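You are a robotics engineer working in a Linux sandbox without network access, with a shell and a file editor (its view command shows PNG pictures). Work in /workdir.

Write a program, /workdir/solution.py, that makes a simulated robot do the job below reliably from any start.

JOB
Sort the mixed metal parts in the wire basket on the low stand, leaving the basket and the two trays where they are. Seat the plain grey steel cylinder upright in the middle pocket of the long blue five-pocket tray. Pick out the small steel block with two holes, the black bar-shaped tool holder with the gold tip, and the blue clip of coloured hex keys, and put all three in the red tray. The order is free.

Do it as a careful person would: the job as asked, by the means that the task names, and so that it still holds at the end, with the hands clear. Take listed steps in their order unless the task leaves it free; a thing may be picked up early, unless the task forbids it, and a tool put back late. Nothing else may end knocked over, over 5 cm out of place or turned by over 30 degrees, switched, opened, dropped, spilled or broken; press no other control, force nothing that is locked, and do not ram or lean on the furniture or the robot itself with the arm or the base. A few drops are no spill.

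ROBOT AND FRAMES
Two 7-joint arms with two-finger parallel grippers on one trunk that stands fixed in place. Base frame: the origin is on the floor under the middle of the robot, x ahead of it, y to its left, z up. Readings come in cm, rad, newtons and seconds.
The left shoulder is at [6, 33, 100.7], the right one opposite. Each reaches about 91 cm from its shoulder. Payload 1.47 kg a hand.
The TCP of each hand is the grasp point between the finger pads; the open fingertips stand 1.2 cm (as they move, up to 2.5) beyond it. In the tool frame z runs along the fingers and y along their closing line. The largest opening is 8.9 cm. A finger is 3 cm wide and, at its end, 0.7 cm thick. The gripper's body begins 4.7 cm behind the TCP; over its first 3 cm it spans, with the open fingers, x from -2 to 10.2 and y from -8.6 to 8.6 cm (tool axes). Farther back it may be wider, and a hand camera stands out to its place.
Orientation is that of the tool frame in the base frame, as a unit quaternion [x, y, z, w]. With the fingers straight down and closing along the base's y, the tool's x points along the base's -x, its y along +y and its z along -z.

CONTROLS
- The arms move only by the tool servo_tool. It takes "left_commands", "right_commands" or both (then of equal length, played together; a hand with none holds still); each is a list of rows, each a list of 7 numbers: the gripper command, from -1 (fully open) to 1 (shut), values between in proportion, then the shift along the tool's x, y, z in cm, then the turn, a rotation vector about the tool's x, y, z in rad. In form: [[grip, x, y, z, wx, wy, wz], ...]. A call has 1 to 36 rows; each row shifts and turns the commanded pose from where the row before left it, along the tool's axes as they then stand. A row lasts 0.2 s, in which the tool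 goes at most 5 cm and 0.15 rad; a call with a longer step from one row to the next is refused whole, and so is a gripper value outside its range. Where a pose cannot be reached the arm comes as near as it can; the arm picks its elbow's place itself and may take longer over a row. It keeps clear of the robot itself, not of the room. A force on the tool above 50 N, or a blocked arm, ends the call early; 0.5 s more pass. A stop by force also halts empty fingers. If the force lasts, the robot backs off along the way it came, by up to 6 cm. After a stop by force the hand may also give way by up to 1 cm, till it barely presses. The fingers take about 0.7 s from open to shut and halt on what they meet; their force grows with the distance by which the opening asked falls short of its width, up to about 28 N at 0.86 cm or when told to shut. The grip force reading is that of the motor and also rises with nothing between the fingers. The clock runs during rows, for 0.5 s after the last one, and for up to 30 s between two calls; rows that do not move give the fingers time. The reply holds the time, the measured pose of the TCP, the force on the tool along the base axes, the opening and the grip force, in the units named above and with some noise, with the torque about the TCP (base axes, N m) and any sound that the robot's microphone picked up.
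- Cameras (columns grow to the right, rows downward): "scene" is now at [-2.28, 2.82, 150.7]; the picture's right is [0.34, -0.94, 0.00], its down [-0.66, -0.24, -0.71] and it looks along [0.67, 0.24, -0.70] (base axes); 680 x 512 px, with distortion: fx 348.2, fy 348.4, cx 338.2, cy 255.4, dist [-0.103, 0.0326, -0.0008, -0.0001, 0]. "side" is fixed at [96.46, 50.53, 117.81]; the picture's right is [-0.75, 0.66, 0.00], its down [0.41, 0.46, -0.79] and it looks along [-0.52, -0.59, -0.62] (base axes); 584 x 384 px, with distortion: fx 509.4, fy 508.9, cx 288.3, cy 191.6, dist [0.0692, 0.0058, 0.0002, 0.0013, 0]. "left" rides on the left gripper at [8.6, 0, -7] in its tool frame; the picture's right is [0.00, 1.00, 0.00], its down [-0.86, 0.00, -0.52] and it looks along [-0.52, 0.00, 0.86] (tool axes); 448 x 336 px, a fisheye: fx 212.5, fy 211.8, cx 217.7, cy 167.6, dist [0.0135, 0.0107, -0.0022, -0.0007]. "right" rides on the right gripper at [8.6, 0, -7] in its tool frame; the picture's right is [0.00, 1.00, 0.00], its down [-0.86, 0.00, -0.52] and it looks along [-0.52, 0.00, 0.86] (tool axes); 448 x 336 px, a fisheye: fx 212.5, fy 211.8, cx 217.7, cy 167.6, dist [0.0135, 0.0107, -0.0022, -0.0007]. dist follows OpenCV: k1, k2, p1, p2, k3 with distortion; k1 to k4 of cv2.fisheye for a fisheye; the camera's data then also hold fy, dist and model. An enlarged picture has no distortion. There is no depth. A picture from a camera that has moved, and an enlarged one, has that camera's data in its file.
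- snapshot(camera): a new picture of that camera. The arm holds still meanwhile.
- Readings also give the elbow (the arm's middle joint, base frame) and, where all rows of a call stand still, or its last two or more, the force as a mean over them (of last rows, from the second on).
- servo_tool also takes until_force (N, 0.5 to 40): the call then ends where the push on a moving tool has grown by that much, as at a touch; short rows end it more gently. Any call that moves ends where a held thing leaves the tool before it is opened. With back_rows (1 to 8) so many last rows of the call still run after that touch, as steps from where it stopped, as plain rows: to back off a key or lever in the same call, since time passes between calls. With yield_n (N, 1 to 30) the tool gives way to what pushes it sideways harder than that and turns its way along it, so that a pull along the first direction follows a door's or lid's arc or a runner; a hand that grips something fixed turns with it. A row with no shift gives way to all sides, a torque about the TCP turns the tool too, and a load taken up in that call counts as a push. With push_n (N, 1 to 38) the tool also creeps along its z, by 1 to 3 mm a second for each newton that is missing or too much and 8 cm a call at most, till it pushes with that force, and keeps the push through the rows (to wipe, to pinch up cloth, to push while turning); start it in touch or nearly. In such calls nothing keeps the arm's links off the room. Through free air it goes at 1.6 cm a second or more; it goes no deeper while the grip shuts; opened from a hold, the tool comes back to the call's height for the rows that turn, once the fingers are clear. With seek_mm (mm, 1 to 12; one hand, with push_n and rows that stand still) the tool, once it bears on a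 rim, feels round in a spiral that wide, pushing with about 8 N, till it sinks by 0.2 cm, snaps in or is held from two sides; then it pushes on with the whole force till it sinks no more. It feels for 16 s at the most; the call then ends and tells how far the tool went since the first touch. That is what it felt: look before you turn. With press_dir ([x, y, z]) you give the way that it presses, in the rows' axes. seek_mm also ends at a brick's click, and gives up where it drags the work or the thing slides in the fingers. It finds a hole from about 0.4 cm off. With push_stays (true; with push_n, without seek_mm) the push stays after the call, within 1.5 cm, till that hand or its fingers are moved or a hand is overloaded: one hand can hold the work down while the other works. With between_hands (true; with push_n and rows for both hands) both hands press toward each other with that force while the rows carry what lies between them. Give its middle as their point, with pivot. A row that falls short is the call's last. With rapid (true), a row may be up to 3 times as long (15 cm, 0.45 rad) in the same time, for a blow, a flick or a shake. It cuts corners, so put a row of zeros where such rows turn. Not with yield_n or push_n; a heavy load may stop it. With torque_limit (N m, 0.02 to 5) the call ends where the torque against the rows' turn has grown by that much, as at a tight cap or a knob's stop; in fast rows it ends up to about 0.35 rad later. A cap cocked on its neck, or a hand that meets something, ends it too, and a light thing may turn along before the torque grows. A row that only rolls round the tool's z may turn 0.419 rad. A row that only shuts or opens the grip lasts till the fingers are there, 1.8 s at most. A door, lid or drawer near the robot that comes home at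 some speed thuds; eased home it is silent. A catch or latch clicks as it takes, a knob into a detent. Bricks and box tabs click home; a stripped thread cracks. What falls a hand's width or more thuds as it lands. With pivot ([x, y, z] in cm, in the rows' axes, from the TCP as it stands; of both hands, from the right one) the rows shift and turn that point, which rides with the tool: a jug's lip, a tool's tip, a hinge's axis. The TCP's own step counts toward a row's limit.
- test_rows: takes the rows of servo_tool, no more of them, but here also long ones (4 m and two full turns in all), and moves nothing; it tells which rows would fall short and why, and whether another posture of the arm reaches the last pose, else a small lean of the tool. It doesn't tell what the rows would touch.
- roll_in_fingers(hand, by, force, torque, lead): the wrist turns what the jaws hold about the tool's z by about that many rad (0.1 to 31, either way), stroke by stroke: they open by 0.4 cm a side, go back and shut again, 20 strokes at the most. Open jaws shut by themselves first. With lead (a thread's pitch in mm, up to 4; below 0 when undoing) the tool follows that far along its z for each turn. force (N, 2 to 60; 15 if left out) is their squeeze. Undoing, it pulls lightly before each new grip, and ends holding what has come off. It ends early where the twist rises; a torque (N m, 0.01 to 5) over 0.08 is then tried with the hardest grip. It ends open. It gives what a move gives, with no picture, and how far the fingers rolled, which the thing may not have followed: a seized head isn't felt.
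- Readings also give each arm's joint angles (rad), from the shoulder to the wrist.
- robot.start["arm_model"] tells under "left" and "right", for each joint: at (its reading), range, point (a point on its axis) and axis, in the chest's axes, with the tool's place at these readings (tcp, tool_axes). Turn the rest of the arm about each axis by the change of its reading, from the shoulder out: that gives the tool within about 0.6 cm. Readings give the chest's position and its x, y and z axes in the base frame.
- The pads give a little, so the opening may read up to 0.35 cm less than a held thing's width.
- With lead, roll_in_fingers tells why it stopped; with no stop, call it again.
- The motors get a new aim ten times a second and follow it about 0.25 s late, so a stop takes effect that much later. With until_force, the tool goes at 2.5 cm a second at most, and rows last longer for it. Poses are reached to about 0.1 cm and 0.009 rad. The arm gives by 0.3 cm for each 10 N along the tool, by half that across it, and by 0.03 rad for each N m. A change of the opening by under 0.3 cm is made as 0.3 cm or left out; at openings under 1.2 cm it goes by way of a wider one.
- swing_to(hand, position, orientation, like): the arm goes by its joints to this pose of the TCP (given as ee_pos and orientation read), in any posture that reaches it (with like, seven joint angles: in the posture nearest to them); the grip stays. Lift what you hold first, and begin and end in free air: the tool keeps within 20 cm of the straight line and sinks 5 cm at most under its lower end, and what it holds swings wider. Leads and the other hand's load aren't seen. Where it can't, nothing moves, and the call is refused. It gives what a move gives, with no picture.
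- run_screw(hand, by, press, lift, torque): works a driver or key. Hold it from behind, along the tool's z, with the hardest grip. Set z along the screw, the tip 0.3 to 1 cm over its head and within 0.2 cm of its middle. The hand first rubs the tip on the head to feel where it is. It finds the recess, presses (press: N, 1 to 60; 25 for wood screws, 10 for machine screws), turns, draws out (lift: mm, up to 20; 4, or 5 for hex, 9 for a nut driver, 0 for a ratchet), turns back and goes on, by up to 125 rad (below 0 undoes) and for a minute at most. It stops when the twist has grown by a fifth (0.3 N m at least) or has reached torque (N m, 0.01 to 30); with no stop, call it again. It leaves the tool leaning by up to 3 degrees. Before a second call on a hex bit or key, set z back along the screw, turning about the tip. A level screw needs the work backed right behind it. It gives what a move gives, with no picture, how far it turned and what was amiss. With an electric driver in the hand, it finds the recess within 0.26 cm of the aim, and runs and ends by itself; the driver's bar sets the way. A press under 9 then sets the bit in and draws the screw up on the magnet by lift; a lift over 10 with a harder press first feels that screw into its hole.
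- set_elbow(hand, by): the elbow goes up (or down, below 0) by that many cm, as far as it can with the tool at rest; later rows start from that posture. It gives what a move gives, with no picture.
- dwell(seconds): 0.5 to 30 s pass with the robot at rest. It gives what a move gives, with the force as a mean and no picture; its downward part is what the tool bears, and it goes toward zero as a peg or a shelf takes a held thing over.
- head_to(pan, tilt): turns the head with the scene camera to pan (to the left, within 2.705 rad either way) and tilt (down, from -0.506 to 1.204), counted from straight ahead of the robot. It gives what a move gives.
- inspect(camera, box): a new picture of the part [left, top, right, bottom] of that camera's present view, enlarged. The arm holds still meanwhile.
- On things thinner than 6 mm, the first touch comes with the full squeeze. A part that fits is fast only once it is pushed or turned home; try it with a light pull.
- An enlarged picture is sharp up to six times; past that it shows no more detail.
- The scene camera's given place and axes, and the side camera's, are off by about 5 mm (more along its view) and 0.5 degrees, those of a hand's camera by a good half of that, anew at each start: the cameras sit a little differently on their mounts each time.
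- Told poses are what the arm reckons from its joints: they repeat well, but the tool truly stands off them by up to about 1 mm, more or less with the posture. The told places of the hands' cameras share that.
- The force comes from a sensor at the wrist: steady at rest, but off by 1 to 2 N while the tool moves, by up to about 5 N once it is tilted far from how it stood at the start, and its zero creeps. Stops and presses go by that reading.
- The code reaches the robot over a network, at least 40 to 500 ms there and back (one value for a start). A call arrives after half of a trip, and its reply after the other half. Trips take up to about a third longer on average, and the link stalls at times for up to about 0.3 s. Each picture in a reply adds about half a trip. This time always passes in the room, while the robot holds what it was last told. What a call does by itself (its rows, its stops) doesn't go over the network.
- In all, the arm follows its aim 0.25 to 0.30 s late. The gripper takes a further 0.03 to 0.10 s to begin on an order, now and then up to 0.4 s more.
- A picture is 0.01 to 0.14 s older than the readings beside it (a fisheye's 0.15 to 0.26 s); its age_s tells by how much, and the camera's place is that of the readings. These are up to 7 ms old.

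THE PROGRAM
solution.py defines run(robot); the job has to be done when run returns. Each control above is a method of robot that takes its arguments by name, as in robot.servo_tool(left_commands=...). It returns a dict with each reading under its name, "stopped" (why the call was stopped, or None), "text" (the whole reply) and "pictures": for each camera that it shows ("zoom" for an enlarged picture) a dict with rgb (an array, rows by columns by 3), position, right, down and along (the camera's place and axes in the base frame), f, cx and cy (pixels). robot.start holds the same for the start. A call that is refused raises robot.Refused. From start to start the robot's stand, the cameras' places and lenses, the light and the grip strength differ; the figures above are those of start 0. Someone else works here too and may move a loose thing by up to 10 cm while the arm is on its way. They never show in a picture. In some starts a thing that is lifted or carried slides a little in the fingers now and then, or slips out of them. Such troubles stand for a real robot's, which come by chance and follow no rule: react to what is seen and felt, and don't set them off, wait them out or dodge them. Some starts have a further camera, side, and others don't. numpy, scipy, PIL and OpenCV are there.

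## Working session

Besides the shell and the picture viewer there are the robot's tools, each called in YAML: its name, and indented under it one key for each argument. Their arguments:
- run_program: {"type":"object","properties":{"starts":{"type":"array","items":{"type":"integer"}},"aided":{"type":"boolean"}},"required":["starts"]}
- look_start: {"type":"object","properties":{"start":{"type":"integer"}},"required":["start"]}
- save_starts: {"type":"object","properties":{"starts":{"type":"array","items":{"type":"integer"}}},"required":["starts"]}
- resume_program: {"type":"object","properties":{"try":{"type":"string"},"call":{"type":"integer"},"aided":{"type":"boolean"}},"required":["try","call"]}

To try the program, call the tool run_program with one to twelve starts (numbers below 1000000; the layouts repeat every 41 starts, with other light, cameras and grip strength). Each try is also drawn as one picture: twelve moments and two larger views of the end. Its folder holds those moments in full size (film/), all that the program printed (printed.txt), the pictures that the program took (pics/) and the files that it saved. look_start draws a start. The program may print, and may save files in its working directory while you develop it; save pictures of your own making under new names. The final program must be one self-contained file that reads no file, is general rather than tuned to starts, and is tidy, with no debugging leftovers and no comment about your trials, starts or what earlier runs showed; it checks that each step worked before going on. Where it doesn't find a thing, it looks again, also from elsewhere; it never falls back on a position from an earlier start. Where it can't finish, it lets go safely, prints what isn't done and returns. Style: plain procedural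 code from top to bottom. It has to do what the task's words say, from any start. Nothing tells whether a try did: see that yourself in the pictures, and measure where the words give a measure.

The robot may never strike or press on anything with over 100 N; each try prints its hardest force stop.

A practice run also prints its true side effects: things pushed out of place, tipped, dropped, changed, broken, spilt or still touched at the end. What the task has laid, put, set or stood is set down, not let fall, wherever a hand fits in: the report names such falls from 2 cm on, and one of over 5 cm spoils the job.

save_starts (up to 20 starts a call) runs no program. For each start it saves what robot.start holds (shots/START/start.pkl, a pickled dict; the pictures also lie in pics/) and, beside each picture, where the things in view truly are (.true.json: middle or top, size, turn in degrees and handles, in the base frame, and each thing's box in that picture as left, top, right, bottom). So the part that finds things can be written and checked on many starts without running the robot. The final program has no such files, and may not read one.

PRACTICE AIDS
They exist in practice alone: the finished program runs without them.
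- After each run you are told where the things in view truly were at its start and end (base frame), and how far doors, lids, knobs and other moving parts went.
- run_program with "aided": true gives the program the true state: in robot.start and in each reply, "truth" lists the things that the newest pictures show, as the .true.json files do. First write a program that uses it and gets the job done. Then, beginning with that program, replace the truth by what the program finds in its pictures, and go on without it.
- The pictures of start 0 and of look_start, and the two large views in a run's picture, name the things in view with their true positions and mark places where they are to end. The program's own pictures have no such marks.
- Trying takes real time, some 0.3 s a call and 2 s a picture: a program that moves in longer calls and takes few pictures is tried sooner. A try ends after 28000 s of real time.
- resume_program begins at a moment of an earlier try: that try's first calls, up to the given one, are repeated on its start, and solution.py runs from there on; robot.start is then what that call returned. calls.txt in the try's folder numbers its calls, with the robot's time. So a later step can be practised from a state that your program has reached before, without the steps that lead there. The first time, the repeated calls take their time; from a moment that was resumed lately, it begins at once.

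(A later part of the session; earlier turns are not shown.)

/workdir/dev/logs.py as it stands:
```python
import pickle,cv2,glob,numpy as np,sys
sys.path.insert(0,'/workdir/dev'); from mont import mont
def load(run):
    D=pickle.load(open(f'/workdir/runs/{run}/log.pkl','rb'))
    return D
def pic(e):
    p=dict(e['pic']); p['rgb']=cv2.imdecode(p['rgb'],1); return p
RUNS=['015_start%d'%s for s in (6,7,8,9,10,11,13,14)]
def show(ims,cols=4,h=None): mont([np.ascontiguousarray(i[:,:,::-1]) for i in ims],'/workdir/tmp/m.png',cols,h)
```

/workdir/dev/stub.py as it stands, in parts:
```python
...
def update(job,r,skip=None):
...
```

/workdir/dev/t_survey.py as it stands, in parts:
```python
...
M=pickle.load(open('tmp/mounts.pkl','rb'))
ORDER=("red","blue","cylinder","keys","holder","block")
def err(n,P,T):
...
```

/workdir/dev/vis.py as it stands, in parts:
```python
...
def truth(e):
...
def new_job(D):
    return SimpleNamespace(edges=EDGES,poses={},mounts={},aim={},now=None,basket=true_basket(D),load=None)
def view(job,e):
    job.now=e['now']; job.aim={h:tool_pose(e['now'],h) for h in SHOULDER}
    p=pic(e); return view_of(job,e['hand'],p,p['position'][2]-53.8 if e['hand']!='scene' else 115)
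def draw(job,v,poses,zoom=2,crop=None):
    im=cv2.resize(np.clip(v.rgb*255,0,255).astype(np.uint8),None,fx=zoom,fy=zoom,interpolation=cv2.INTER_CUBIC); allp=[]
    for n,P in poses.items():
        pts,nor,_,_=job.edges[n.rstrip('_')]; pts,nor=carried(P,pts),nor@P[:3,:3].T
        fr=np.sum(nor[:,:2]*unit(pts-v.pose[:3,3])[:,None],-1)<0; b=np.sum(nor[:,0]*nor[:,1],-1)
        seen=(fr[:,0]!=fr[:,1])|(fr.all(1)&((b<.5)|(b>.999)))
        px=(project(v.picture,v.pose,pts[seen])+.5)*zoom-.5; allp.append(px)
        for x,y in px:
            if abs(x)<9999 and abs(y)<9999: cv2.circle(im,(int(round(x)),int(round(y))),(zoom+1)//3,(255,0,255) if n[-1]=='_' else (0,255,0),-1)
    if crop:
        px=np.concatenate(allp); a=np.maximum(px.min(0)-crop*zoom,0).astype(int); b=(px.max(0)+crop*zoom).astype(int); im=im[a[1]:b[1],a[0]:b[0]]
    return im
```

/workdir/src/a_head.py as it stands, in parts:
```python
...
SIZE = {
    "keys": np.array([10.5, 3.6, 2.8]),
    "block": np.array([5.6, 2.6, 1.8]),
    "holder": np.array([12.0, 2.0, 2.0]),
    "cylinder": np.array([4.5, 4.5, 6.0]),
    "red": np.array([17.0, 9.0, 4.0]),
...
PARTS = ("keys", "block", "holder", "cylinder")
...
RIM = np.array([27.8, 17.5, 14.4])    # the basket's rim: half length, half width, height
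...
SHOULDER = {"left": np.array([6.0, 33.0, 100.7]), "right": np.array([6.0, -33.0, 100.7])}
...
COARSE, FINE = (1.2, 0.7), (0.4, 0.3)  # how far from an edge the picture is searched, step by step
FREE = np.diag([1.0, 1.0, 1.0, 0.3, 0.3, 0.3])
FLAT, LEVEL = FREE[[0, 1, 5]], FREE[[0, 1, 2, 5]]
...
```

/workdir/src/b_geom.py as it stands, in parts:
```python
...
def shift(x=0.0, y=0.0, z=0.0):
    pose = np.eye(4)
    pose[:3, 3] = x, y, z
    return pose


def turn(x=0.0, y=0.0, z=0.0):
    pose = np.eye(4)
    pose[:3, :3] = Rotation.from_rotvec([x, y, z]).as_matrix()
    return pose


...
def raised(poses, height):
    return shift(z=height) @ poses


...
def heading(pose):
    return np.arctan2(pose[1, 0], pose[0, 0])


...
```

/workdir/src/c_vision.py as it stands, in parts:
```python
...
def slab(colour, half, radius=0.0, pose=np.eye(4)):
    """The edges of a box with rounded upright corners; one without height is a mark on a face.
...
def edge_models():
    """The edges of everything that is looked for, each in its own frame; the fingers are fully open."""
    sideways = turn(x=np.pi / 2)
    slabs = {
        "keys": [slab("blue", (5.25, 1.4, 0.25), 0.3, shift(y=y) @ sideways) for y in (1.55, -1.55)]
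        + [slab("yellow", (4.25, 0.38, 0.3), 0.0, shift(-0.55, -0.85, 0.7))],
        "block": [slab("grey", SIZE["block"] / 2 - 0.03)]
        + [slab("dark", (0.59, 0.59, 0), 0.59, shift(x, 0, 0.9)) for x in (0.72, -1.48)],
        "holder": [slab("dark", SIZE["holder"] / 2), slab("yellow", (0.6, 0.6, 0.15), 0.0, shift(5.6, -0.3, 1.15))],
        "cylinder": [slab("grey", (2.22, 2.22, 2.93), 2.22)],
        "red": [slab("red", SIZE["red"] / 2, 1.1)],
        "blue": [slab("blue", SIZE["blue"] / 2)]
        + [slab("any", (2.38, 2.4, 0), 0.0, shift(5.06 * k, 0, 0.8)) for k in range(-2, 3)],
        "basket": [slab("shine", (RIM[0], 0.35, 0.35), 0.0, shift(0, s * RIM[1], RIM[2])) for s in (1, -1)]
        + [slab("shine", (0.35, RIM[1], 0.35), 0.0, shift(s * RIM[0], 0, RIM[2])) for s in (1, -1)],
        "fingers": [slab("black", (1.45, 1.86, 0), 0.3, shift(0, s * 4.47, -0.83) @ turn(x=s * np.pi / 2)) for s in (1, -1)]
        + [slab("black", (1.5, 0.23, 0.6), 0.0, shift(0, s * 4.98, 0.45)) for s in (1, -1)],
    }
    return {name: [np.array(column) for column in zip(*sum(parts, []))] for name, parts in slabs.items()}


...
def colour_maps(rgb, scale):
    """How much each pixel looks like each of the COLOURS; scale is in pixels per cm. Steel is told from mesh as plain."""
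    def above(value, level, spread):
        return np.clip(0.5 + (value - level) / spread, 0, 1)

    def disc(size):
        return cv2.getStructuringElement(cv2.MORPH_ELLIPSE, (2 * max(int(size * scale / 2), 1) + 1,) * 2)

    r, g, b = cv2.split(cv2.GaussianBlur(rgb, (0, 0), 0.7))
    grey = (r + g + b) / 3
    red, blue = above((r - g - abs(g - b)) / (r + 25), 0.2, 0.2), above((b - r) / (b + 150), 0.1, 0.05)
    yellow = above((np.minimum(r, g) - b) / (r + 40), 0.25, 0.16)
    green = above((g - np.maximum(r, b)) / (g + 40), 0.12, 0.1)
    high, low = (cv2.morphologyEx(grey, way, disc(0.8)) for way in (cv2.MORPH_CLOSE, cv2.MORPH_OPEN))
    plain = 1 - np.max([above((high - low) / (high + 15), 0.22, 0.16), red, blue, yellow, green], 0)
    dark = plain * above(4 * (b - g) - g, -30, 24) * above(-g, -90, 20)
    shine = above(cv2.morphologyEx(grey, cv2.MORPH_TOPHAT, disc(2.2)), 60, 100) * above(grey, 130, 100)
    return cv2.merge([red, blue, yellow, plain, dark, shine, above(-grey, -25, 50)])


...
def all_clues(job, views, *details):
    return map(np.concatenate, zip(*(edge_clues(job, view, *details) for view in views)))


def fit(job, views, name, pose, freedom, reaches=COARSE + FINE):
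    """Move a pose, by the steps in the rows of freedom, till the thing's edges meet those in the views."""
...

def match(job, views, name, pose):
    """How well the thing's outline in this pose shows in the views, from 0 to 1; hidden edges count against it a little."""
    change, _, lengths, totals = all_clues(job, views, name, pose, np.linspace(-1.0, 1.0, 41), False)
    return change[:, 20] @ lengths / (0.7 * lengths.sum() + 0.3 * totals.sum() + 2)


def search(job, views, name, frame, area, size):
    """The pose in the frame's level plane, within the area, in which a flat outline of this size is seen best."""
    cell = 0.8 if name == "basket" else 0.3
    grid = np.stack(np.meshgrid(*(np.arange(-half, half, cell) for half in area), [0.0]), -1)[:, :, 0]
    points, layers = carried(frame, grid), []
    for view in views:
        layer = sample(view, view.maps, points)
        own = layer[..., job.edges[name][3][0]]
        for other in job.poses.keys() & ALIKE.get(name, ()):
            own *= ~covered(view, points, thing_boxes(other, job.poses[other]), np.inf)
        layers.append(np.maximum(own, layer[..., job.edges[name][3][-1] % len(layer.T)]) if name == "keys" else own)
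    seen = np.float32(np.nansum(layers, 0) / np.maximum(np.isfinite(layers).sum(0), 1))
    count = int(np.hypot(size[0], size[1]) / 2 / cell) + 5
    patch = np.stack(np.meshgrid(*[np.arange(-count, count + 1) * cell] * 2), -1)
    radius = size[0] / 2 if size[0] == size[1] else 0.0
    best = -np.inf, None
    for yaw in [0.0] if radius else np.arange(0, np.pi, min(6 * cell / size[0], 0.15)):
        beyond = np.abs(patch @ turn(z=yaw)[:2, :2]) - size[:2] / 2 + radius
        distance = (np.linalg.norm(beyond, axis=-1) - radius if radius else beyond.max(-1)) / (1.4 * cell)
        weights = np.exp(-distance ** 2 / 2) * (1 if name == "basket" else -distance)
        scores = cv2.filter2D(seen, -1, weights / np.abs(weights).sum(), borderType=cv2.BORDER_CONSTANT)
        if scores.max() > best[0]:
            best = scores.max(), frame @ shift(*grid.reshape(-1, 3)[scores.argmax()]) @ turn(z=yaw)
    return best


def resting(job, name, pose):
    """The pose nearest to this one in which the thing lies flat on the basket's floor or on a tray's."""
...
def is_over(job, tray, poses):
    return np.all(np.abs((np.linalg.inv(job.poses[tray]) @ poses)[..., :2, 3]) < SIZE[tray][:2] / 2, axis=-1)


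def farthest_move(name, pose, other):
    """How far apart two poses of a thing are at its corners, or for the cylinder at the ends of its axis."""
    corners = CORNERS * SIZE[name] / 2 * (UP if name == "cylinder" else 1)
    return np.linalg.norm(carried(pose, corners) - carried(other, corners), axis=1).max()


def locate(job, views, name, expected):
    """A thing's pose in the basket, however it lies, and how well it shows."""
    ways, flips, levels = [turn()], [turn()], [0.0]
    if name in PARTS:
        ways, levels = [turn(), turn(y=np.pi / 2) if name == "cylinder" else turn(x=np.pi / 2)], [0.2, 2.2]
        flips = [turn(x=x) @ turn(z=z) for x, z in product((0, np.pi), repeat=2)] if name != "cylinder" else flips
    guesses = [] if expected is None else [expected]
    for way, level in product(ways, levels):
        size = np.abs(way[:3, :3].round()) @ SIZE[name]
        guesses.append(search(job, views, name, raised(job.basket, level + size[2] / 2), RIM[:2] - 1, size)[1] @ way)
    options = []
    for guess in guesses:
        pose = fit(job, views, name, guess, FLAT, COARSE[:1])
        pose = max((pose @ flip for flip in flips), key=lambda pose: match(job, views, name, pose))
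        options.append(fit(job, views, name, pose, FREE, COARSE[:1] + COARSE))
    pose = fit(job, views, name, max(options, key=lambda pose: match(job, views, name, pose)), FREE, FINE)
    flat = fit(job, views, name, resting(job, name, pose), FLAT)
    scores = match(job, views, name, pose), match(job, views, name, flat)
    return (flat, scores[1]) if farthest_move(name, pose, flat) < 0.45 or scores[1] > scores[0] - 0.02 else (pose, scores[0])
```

```bash
cd /workdir; cat > tmp/a.py <<'E'
exec(open('/workdir/dev/vis.py').read())
M=pickle.load(open('tmp/mounts.pkl','rb')); ims=[]
for run,k,js,n in (('015_start6',7,(0,2),'red'),('015_start13',3,(0,2),'red'),('015_start6',0,(1,3),'holder'),('015_start6',1,(1,3),'keys')):
    D=load(run); job=new_job(D); job.mounts={h:M[run,h] for h in SHOULDER}; S=[e for e in D['log'] if e['tag']=='survey']
    for j in js:
        e=S[4*k+j]; v=view(job,e); T,_=truth(e); P=T[n]
        if n=='keys' : P=P@turn(z=np.pi) if match(job,[v],n,P@turn(z=np.pi))>match(job,[v],n,P) else P
        im=draw(job,v,{n:P},3,10); s=720/max(im.shape); ims.append(cv2.resize(im,None,fx=s,fy=s,interpolation=cv2.INTER_CUBIC))
show([np.ascontiguousarray(np.rot90(i)) if i.shape[1]>i.shape[0] else i for i in ims],4)
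E
sed -i 's/(zoom+1)\/\/3/0 if zoom<4 else 1/' dev/vis.py; python3 tmp/a.py
```

```text
(no output)
```

View /workdir/tmp/m.png

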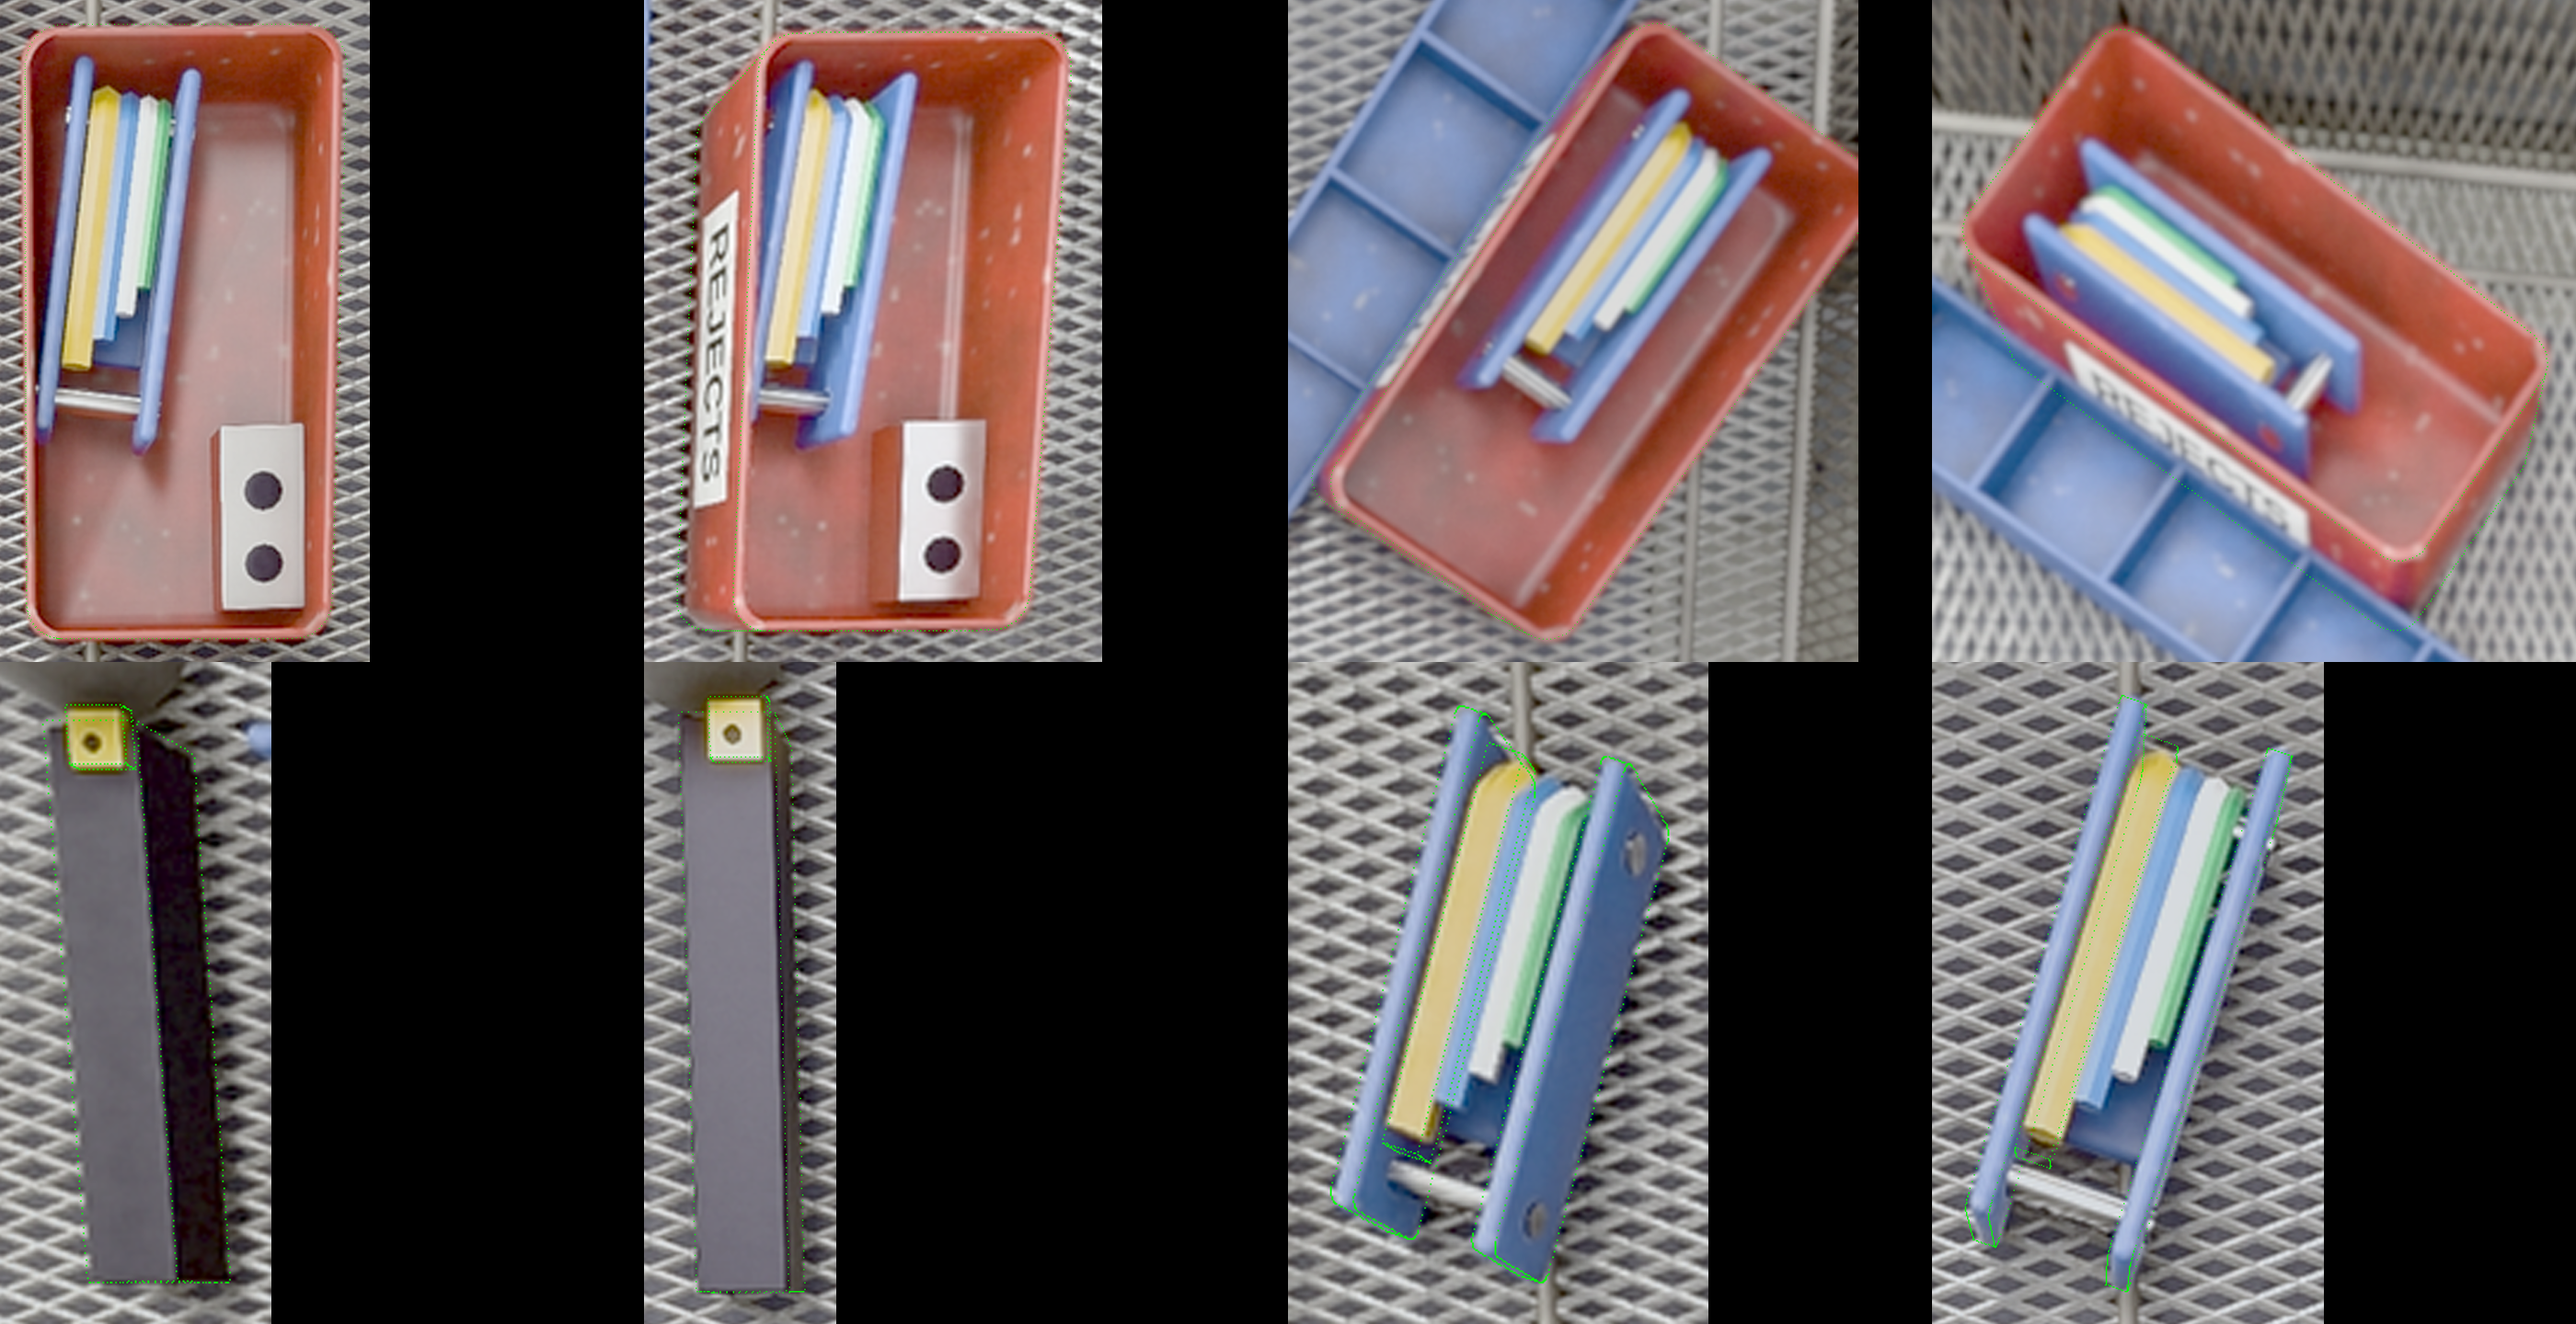

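```bash
cd /workdir; python3 - <<'E'
s=open('/workdir/src/c_vision.py').read()
s=s.replace('''(5.25, 1.4, 0.25), 0.3, shift(y=y)''','''(5.22, 1.33, 0.23), 0.25, shift(y=y)''').replace('''(4.25, 0.38, 0.3), 0.0, shift(-0.55, -0.85, 0.7))''','''(3.8, 0.36, 0.2), 0.0, shift(-0.5, -0.85, 0.95))''')
s=s.replace('''        "red": [slab("red", SIZE["red"] / 2, 1.1)],''','''        "red": [slab("red", SIZE["red"] / 2, 1.1), slab("any", (8.2, 4.2, 0), 0.8, shift(z=2))],''')
a=s.index('def match('); b=s.index('def search(')
s=s[:a]+'''def match(job, views, name, pose):
    """How well the thing's outline and edges in this pose show in the views, from 0 to 1."""
    score = 1.0
    for fine in (False, True):
        change, _, lengths, totals = all_clues(job, views, name, pose, np.linspace(-1, 1, 41) * (0.7 if fine else 1), fine)
        score *= change[:, 20] @ lengths / (0.7 * lengths.sum() + 0.3 * totals.sum() + 2)
    return np.sqrt(score)


'''+s[b:]
a=s.index('def locate(')
s=s[:a]+'''def locate(job, views, name, expected):
    """A thing's pose in the basket and how well it shows. It is taken to lie flat unless that clearly fits worse."""
    def score(pose):
        return match(job, views, name, pose)

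    ways, flips = [turn()], [turn()]
    if name == "cylinder":
        ways += [turn(y=np.pi / 2)]
    elif name in PARTS:
        ways, flips = ways + [turn(x=np.pi / 2)], [turn(x=x) @ turn(z=z) for x, z in product((0, np.pi), repeat=2)]
    guesses = [] if expected is None else [expected]
    for way, level in product(ways, (0.0, 2.0) if name in PARTS else (0.0,)):
        size = np.abs(way[:3, :3].round()) @ SIZE[name]
        top = search(job, views, name, raised(job.basket, level + size[2]), RIM[:2] - 1, size)[1]
        guesses += [raised(top, -size[2] / 2) @ way]
    flats, loose = [], []
    for guess in guesses:
        for found, pose, freedom in ((flats, resting(job, name, guess), FLAT), (loose, guess, FREE)):
            pose = fit(job, views, name, pose, FLAT, COARSE)
            found.append(fit(job, views, name, max((pose @ flip for flip in flips), key=score), freedom))
    loose = max(loose, key=score)
    flat = max(flats + [fit(job, views, name, resting(job, name, loose), FLAT)], key=score)
    if farthest_move(name, loose, flat) < 0.5 or score(flat) > 0.87 * score(loose):
        return flat, score(flat)
    return loose, score(loose)
'''
open('/workdir/src/c_vision.py','w').write(s)
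E
sed -i 's/ORDER=("red","blue"/ORDER=("blue","red"/' dev/t_survey.py
export OMP_NUM_THREADS=1 OPENBLAS_NUM_THREADS=1; (python3 dev/t_survey.py 015_start6,015_start7 > tmp/o1 2>&1 &  python3 dev/t_survey.py 015_start13,015_start10 > tmp/o2 2>&1; wait); cat tmp/o1 tmp/o2
```

```text
start6  0 | blu 0.87 0.01 | red 0.77 0.08 | cyl 0.74 0.09 | key 0.67 0.10 | hol 0.65 0.06 | blo 0.80 0.06 6.1s
start6  1 | blu 0.86 0.05 | red 0.75 0.07 | cyl 0.75 0.08 | key 0.69 0.13 | hol 0.66 0.07 | blo 0.77 0.06 5.9s
start6  2 | blu 0.85 0.06 | red 0.74 0.09 | cyl 0.76 0.06 | key 0.73 0.21 | hol 0.66 0.06 | blo 0.77 0.06 5.6s
start6  3 | blu 0.87 0.10 | red 0.79 0.04 | cyl 0.76 0.10 | key 0.74 0.20 | hol 0.65 0.09 | blo 0.77 0.08 5.5s
start6  4 | blu 0.87 0.08 | red 0.79 0.05 | cyl 0.75 0.10 | key 0.74 0.19 | hol 0.67 0.08 | blo 0.77 0.04 5.5s
start6  5 | blu 0.86 0.09 | red 0.79 0.07 | cyl 0.75 0.09 | key 0.73 0.15 | hol 0.66 0.09 | blo 0.66 0.13 5.4s
start6  6 | blu 0.88 0.07 | red 0.80 0.05 | cyl 0.75 0.08 | key 0.74 0.18 | hol 0.68 0.08 | blo 0.61 0.19 5.4s
start6  7 | blu 0.85 0.08 | red 0.79 0.03 | cyl 0.78 0.09 | key 0.72 0.18 | hol 0.50 0.08 | blo 0.61 0.13 5.7s
start6  8 | blu 0.87 0.09 | red 0.73 0.09 | cyl 0.79 0.12 | key 0.72 0.17 | hol 0.50 0.06 | blo 0.61 0.19 5.7s
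start6  9 | blu 0.85 0.08 | red 0.71 0.07 | cyl 0.78 0.11 | key 0.69 0.21 | hol 0.57 0.16 | blo 0.67 0.18 5.2s
start6 10 | blu 0.79 0.03 | red 0.70 0.05 | cyl 0.68 0.04 | key 0.72 0.22 | hol 0.56 0.09 | blo 0.66 0.19 5.4s
start7  0 | blu 0.84 0.02 | red 0.81 0.04 | cyl 0.76 0.05 | key 0.70 0.06 | hol 0.70 0.06 | blo 0.67 0.06 6.0s
start7  1 | blu 0.88 0.01 | red 0.81 0.06 | cyl 0.79 0.04 | key 0.73 0.04 | hol 0.70 0.07 | blo 0.72 0.02 6.1s
start7  2 | blu 0.88 0.03 | red 0.82 0.06 | cyl 0.78 0.03 | key 0.72 0.15 | hol 0.69 0.07 | blo 0.68 0.07 5.5s
start7  3 | blu 0.89 0.01 | red 0.81 0.10 | cyl 0.79 0.02 | key 0.64 0.16 | hol 0.69 0.07 | blo 0.69 0.06 5.4s
start7  4 | blu 0.87 0.02 | red 0.81 0.11 | cyl 0.78 0.00 | key 0.64 0.16 | hol 0.69 0.08 | blo 0.68 0.07 5.3s
start7  5 | blu 0.87 0.02 | red 0.81 0.11 | cyl 0.79 0.02 | key 0.63 0.14 | hol 0.71 0.07 | blo 0.68 0.19 5.3s
start7  6 | blu 0.87 0.01 | red 0.81 0.12 | cyl 0.78 0.03 | key 0.65 0.18 | hol 0.70 0.08 | blo 0.59 0.12 5.1s
start7  7 | blu 0.88 0.01 | red 0.82 0.04 | cyl 0.83 0.02 | key 0.61 0.16 | hol 0.55 0.24 | blo 0.64 0.12 5.0s
start7  8 | blu 0.81 0.08 | red 0.81 0.12 | cyl 0.69 0.01 | key 0.61 0.15 | hol 0.54 0.25 | blo 0.63 0.11 5.2s
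start13  0 | blu 0.78 0.06 | red 0.73 0.02 | cyl 0.65 0.05 | key 0.60 0.16 | hol 0.68 0.09 | blo 0.62 0.04 6.1s
start13  1 | blu 0.77 0.18 | red 0.74 0.02 | cyl 0.64 0.03 | key 0.70 0.08 | hol 0.68 0.08 | blo 0.63 0.03 5.8s
start13  2 | blu 0.77 0.03 | red 0.65 0.04 | cyl 0.65 0.02 | key 0.64 0.16 | hol 0.67 0.09 | blo 0.60 0.04 5.6s
start13  3 | blu 0.77 0.05 | red 0.66 0.03 | cyl 0.65 0.04 | key 0.72 0.16 | hol 0.68 0.05 | blo 0.56 0.08 5.3s
start13  4 | blu 0.76 0.07 | red 0.65 0.04 | cyl 0.65 0.04 | key 0.72 0.15 | hol 0.67 0.05 | blo 0.57 0.07 5.4s
start13  5 | blu 0.76 0.08 | red 0.66 0.02 | cyl 0.65 0.03 | key 0.71 0.14 | hol 0.68 0.05 | blo 0.59 0.03 5.6s
start13  6 | blu 0.77 0.06 | red 0.67 0.04 | cyl 0.64 0.02 | key 0.68 0.22 | hol 0.67 0.05 | blo 0.48 **[-0.32 -0.2   0.23] a-7 t17/34 5.2s
start13  7 | blu 0.77 0.06 | red 0.66 0.05 | cyl 0.65 0.03 | key 0.68 0.23 | hol 0.67 0.05 | blo 0.48 **[-0.33 -0.18  0.26] a-7 t16/34 5.1s
start13  8 | blu 0.76 0.06 | red 0.67 0.04 | cyl 0.65 0.04 | key 0.68 0.23 | hol 0.67 0.05 | blo 0.46 **[-0.41 -0.18  0.46] a-7 t15/34 5.2s
start13  9 | blu 0.77 0.03 | red 0.67 0.04 | cyl 0.69 0.04 | key 0.69 0.24 | hol 0.54 0.05 | blo 0.46 **[-0.31 -0.19  0.15] a-8 t15/33 5.6s
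start13 10 | blu 0.78 0.04 | red 0.67 0.03 | cyl 0.69 0.03 | key 0.68 **[ 0.23 -0.   -0.1 ] a-0 t0/0 | hol 0.55 0.06 | blo 0.48 **[-0.28 -0.22  0.11] a-7 t16/32 5.6s
start13 11 | blu 0.76 0.06 | red 0.67 0.07 | cyl 0.69 0.03 | key 0.69 **[ 0.22 -0.08 -0.1 ] a-0 t0/0 | hol 0.52 0.07 | blo 0.47 **[ 1.33 -0.34 -0.87] a-10 t13/32 5.4s
start13 12 | blu 0.78 0.05 | red 0.67 0.03 | cyl 0.68 0.04 | key 0.69 **[ 0.24 -0.1  -0.1 ] a-0 t0/0 | hol 0.55 0.05 | blo 0.47 **[-0.32 -0.18  0.18] a-7 t16/32 5.4s
start13 13 | blu 0.72 0.06 | red 0.68 0.02 | cyl 0.71 0.08 | key 0.69 0.23 | hol 0.56 0.06 | blo 0.47 **[-0.3  -0.09  0.19] a-7 t16/32 5.4s
start10  0 | blu 0.83 0.01 | red 0.75 0.08 | cyl 0.73 0.07 | key 0.66 0.09 | hol 0.68 0.09 | blo 0.62 0.05 6.2s
start10  1 | blu 0.82 0.02 | red 0.74 0.06 | cyl 0.70 0.07 | key 0.65 0.21 | hol 0.66 0.09 | blo 0.65 0.02 5.9s
start10  2 | blu 0.82 0.03 | red 0.76 0.06 | cyl 0.73 0.09 | key 0.76 0.17 | hol 0.68 0.09 | blo 0.58 0.03 5.5s
start10  3 | blu 0.83 0.10 | red 0.75 0.09 | cyl 0.72 0.02 | key 0.68 0.17 | hol 0.68 0.10 | blo 0.62 0.07 5.3s
start10  4 | blu 0.83 0.10 | red 0.75 0.08 | cyl 0.71 0.10 | key 0.68 0.16 | hol 0.66 0.10 | blo 0.62 0.05 5.4s
start10  5 | blu 0.84 0.07 | red 0.75 0.03 | cyl 0.71 0.10 | key 0.69 0.16 | hol 0.66 0.09 | blo 0.69 0.13 5.1s
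start10  6 | blu 0.82 0.10 | red 0.73 0.02 | cyl 0.71 0.11 | key 0.67 0.18 | hol 0.67 0.10 | blo 0.63 **[ 0.13 -0.1   0.03] a0 t6/0 5.1s
start10  7 | blu 0.84 0.05 | red 0.75 0.08 | cyl 0.75 0.12 | key 0.67 0.19 | hol 0.56 0.19 | blo 0.60 0.21 5.1s
start10  8 | blu 0.74 0.04 | red 0.73 0.05 | cyl 0.66 0.09 | key 0.63 0.20 | hol 0.56 0.17 | blo 0.61 **[ 0.16 -0.02 -0.1 ] a2 t0/0 5.2s
```

```bash
cd /workdir; cat > tmp/a.py <<'E'
exec(open('/workdir/dev/vis.py').read())
M=pickle.load(open('tmp/mounts.pkl','rb')); R={}
def flipbest(job,V,n,P): return max((P@turn(z=z) for z in (0,np.pi)),key=lambda P:match(job,V,n,P))
for run in RUNS[:6]+RUNS[7:]:
    D=load(run); job=new_job(D); job.mounts={h:M[run,h] for h in SHOULDER}
    S=[e for e in D['log'] if e['tag']=='survey']
    sets=[('survey',S[4*k:4*k+4]) for k in range(0,len(S)//4,2)]+[('close',[e]) for e in D['log'] if e['tag'][:4]=='conf']
    for kind,E in sets:
        V=[view(job,e) for e in E]; T={}; tl={}
        for e in E: a,b=truth(e); T.update(a); tl.update(b)
        job.poses=T
        for n in (T if kind=='survey' else [E[0]['tag'][8:]]):
            if tl[n] or n not in T: continue
            P0=flipbest(job,V,n,T[n]); P=fit(job,V,n,P0,LEVEL); Pf=fit(job,V,n,P0,FLAT)
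            R.setdefault((n,kind,n in PARTS[:3] and bool(is_over(job,'red',P))),[]).append([*(np.linalg.inv(P0)@P)[:3,3],*(np.linalg.inv(P0)@Pf)[:2,3],match(job,V,n,Pf),T[n][2,3]-53.8])
for k in sorted(R): a=np.array(R[k]); print(k,len(a),a.mean(0),a.std(0),a[:,5].min().round(2))
D=load('015_start13'); job=new_job(D); job.mounts={h:M['015_start13',h] for h in SHOULDER}; S=[e for e in D['log'] if e['tag']=='survey']
show([view(job,S[24+j]).picture['rgb'] for j in (0,2)],2,700)
E
python3 tmp/a.py
```

```text
('block', 'close', False) 14 [-0.2  -0.03 -0.16 -0.2  -0.02  0.58  0.9 ] [0.21 0.04 0.23 0.33 0.03 0.1  0.  ] 0.43
('block', 'survey', False) 21 [ 0.02 -0.05  0.14  0.02 -0.02  0.66  0.9 ] [0.03 0.03 0.09 0.03 0.04 0.06 0.  ] 0.56
('block', 'survey', True) 16 [ 0.04 -0.08  0.01  0.04 -0.07  0.6   1.3 ] [0.04 0.05 0.07 0.04 0.05 0.03 0.  ] 0.54
('blue', 'survey', False) 37 [ 0.   -0.01 -0.05 -0.   -0.01  0.85  0.8 ] [0.04 0.04 0.04 0.04 0.04 0.02 0.  ] 0.77
('cylinder', 'close', False) 7 [-0.01 -0.    0.18 -0.    0.01  0.72  3.  ] [0.08 0.04 0.1  0.04 0.04 0.04 0.  ] 0.69
('cylinder', 'survey', False) 37 [-0.01  0.06  0.1   0.01  0.04  0.74  3.04] [0.05 0.07 0.06 0.05 0.05 0.04 0.12] 0.67
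('holder', 'close', False) 13 [-0.06  0.   -0.31  0.03  0.    0.74  1.05] [0.19 0.03 0.4  0.07 0.04 0.03 0.  ] 0.66
('holder', 'survey', False) 30 [ 0.01  0.19 -0.3  -0.02  0.01  0.67  1.05] [0.06 0.17 0.26 0.04 0.03 0.04 0.  ] 0.49
('holder', 'survey', True) 7 [-0.1   0.01  0.08 -0.08 -0.01  0.56  1.44] [0.08 0.03 0.1  0.09 0.04 0.03 0.03] 0.53
('keys', 'close', False) 15 [0.04 0.03 0.12 0.06 0.03 0.8  1.4 ] [0.11 0.06 0.09 0.1  0.06 0.02 0.  ] 0.76
('keys', 'survey', False) 8 [-0.09  0.03  0.08 -0.07  0.    0.67  1.4 ] [0.06 0.05 0.04 0.04 0.04 0.02 0.  ] 0.64
('keys', 'survey', True) 29 [-0.04  0.02  0.07 -0.04  0.02  0.68  1.8 ] [0.07 0.04 0.08 0.08 0.05 0.05 0.  ] 0.55
('red', 'close', False) 14 [-0.02 -0.    0.08 -0.01  0.    0.83  2.  ] [0.06 0.03 0.05 0.05 0.02 0.06 0.  ] 0.73
('red', 'survey', False) 37 [-0.    0.    0.1  -0.    0.01  0.78  2.  ] [0.04 0.04 0.04 0.05 0.05 0.03 0.  ] 0.7
```

View /workdir/tmp/m.png

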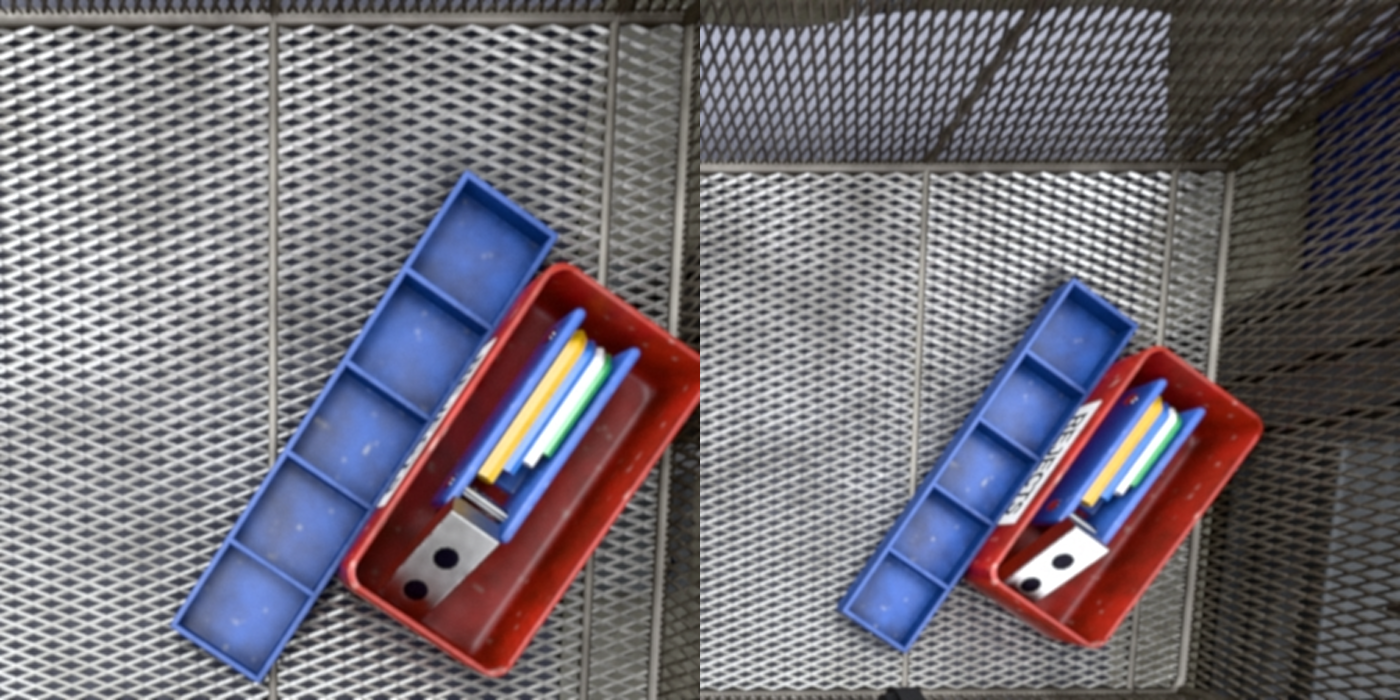

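```bash
cd /workdir; cat > tmp/a.py <<'E'
exec(open('/workdir/dev/vis.py').read())
M=pickle.load(open('tmp/mounts.pkl','rb')); ims=[]
def flipbest(job,V,n,P): return max((P@turn(z=z) for z in (0,np.pi)),key=lambda P:match(job,V,n,P))
for run in RUNS[:4]:
    D=load(run); job=new_job(D); job.mounts={h:M[run,h] for h in SHOULDER}
    for e in D['log']:
        if e['tag'] in('confirm block',) and len(ims)<12:
            v=view(job,e); T,_=truth(e); job.poses=T; n=e['tag'][8:]; P0=flipbest(job,[v],n,T[n]); P=fit(job,[v],n,P0,FLAT)
            print(run,e['hand'],(np.linalg.inv(P0)@P)[:3,3],np.degrees(heading(P0)),match(job,[v],n,P))
            ims+=[draw(job,v,{n:P0,n+'_':P},1),(v.maps[...,[4,3,3]]*255).astype(np.uint8)]
show(ims,4)
E
python3 tmp/a.py
```

```text
015_start6 left [-0.09 -0.01  0.  ] 45.00000000000001 0.5199647715249098
015_start6 right [-0.09 -0.03  0.  ] 45.00000000000001 0.7205781255270227
015_start7 left [-0.78  0.05  0.  ] 45.00000000000001 0.456493282768764
015_start7 right [-0.03 -0.03  0.  ] 45.00000000000001 0.536113049429865
015_start8 right [-0.02 -0.06  0.  ] 45.00000000000001 0.5083569944621383
015_start9 right [0.03 0.   0.  ] 45.00000000000001 0.528930415470831
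```

View /workdir/tmp/m.png

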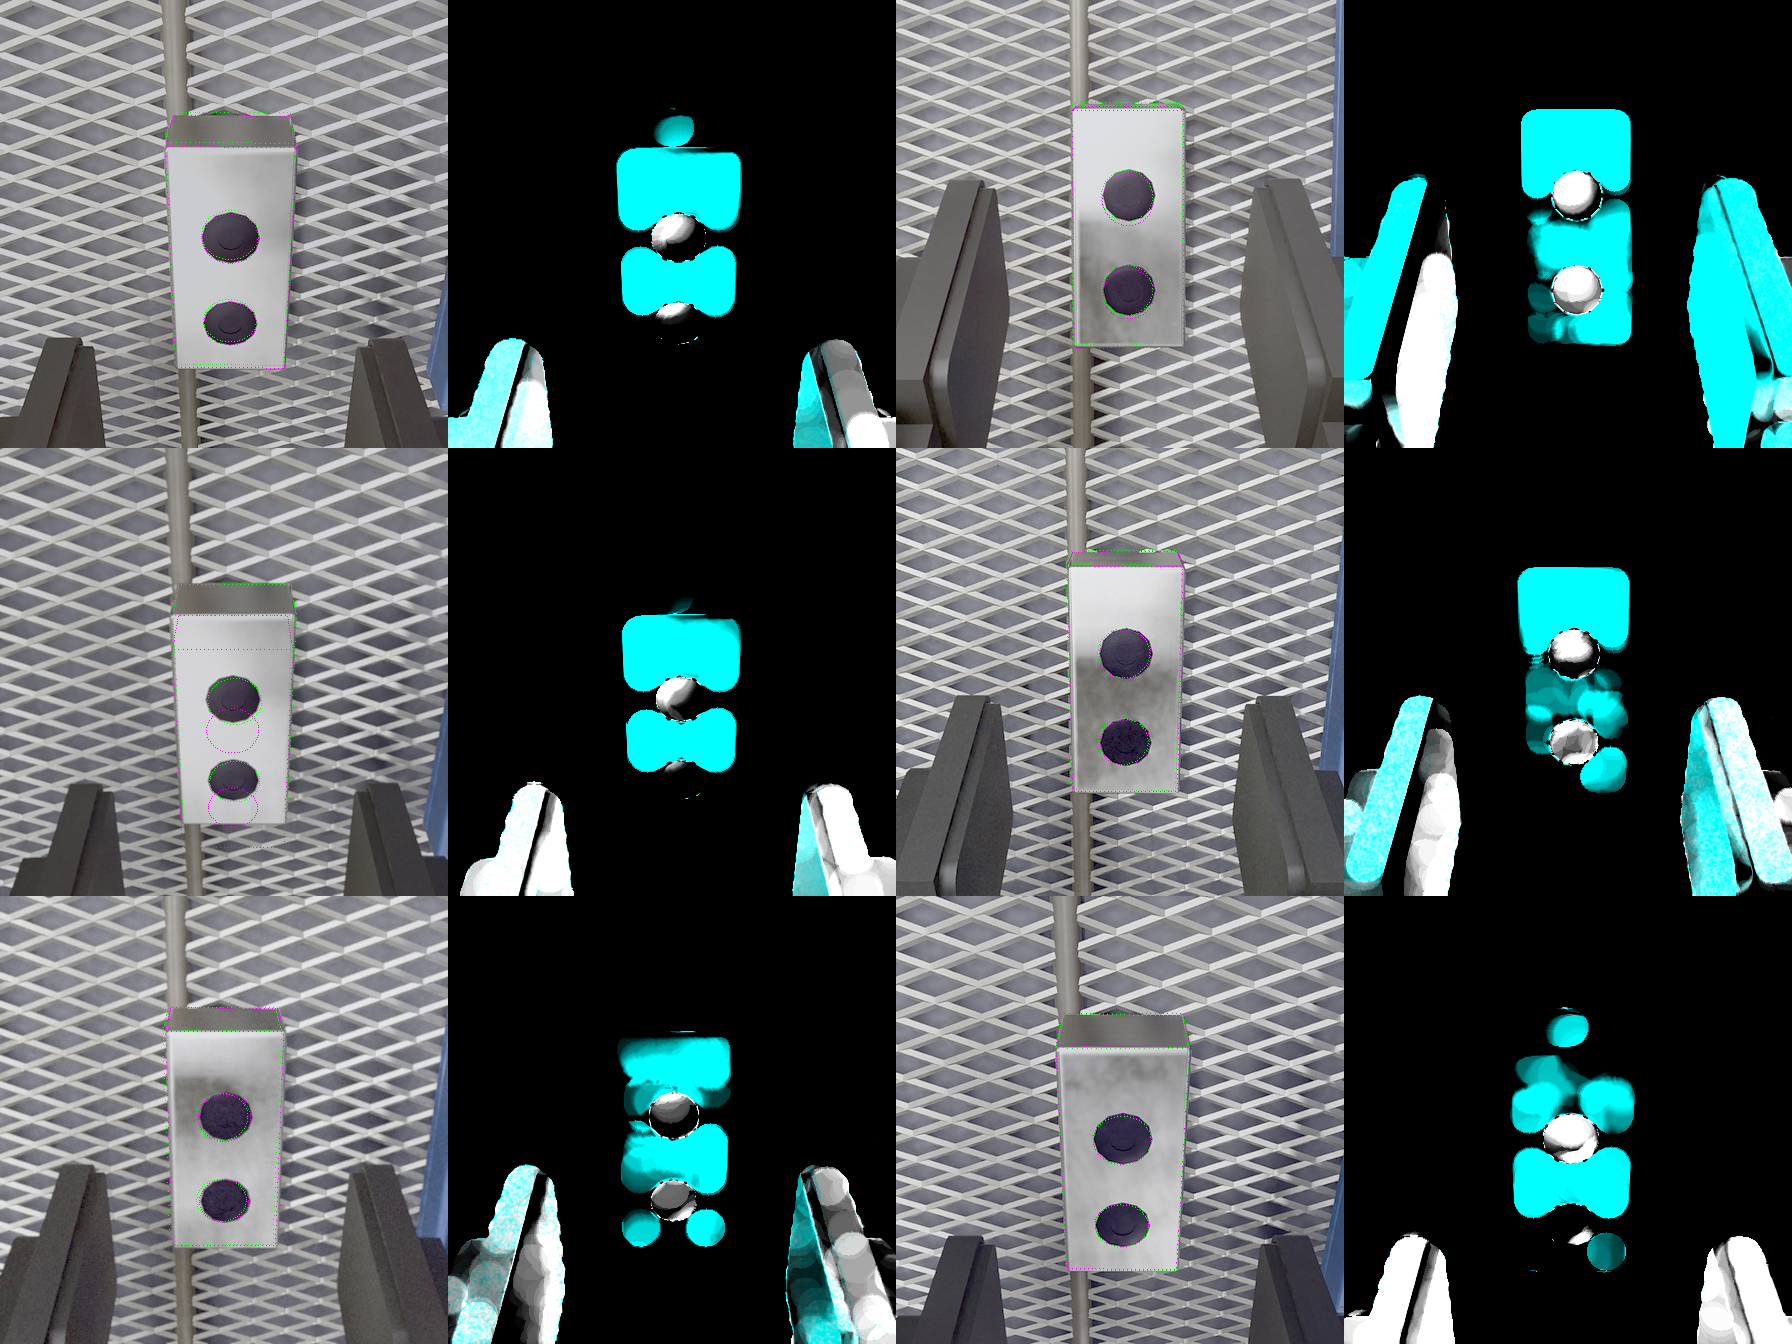

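```bash
cd /workdir; python3 - <<'E'
s=open('/workdir/src/c_vision.py').read()
a=s.index('    high, low = (cv2.morph'); b=s.index('    dark = plain')
s=s[:a]+'''    wires = cv2.morphologyEx(grey, cv2.MORPH_TOPHAT, disc(0.45)) / (grey + 25)
    mesh = cv2.morphologyEx(cv2.morphologyEx(wires, cv2.MORPH_CLOSE, disc(0.65)), cv2.MORPH_OPEN, disc(0.45))
    plain = 1 - np.max([above(mesh, 0.13, 0.12), red, blue, yellow, green], 0)
'''+s[b:]
s=s.replace("(2 * max(int(size * scale / 2), 1) + 1,) * 2","(2 * max(int(size * scale / 2), 2) + 1,) * 2")
open('/workdir/src/c_vision.py','w').write(s)
E
cat > tmp/b.py <<'E'
exec(open('/workdir/dev/vis.py').read())
ims=[]
for run,tag,k in (('015_start7','confirm block',0),('015_start9','confirm block',0),('015_start10','load block',0),('015_start13','survey',1),('015_start13','survey',2),('015_start10','survey',-4),('015_start10','load cylinder',1),('015_start9','load holder',0)):
    D=load(run); job=new_job(D); v=view(job,[e for e in D['log'] if e['tag']==tag][k])
    ims+=[v.picture['rgb'],(np.dstack([v.maps[...,4],v.maps[...,3],np.maximum(v.maps[...,3],v.maps[...,1])])*255).astype(np.uint8)]
show(ims,4,400)
E
python3 tmp/b.py
```

```text
(no output)
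```

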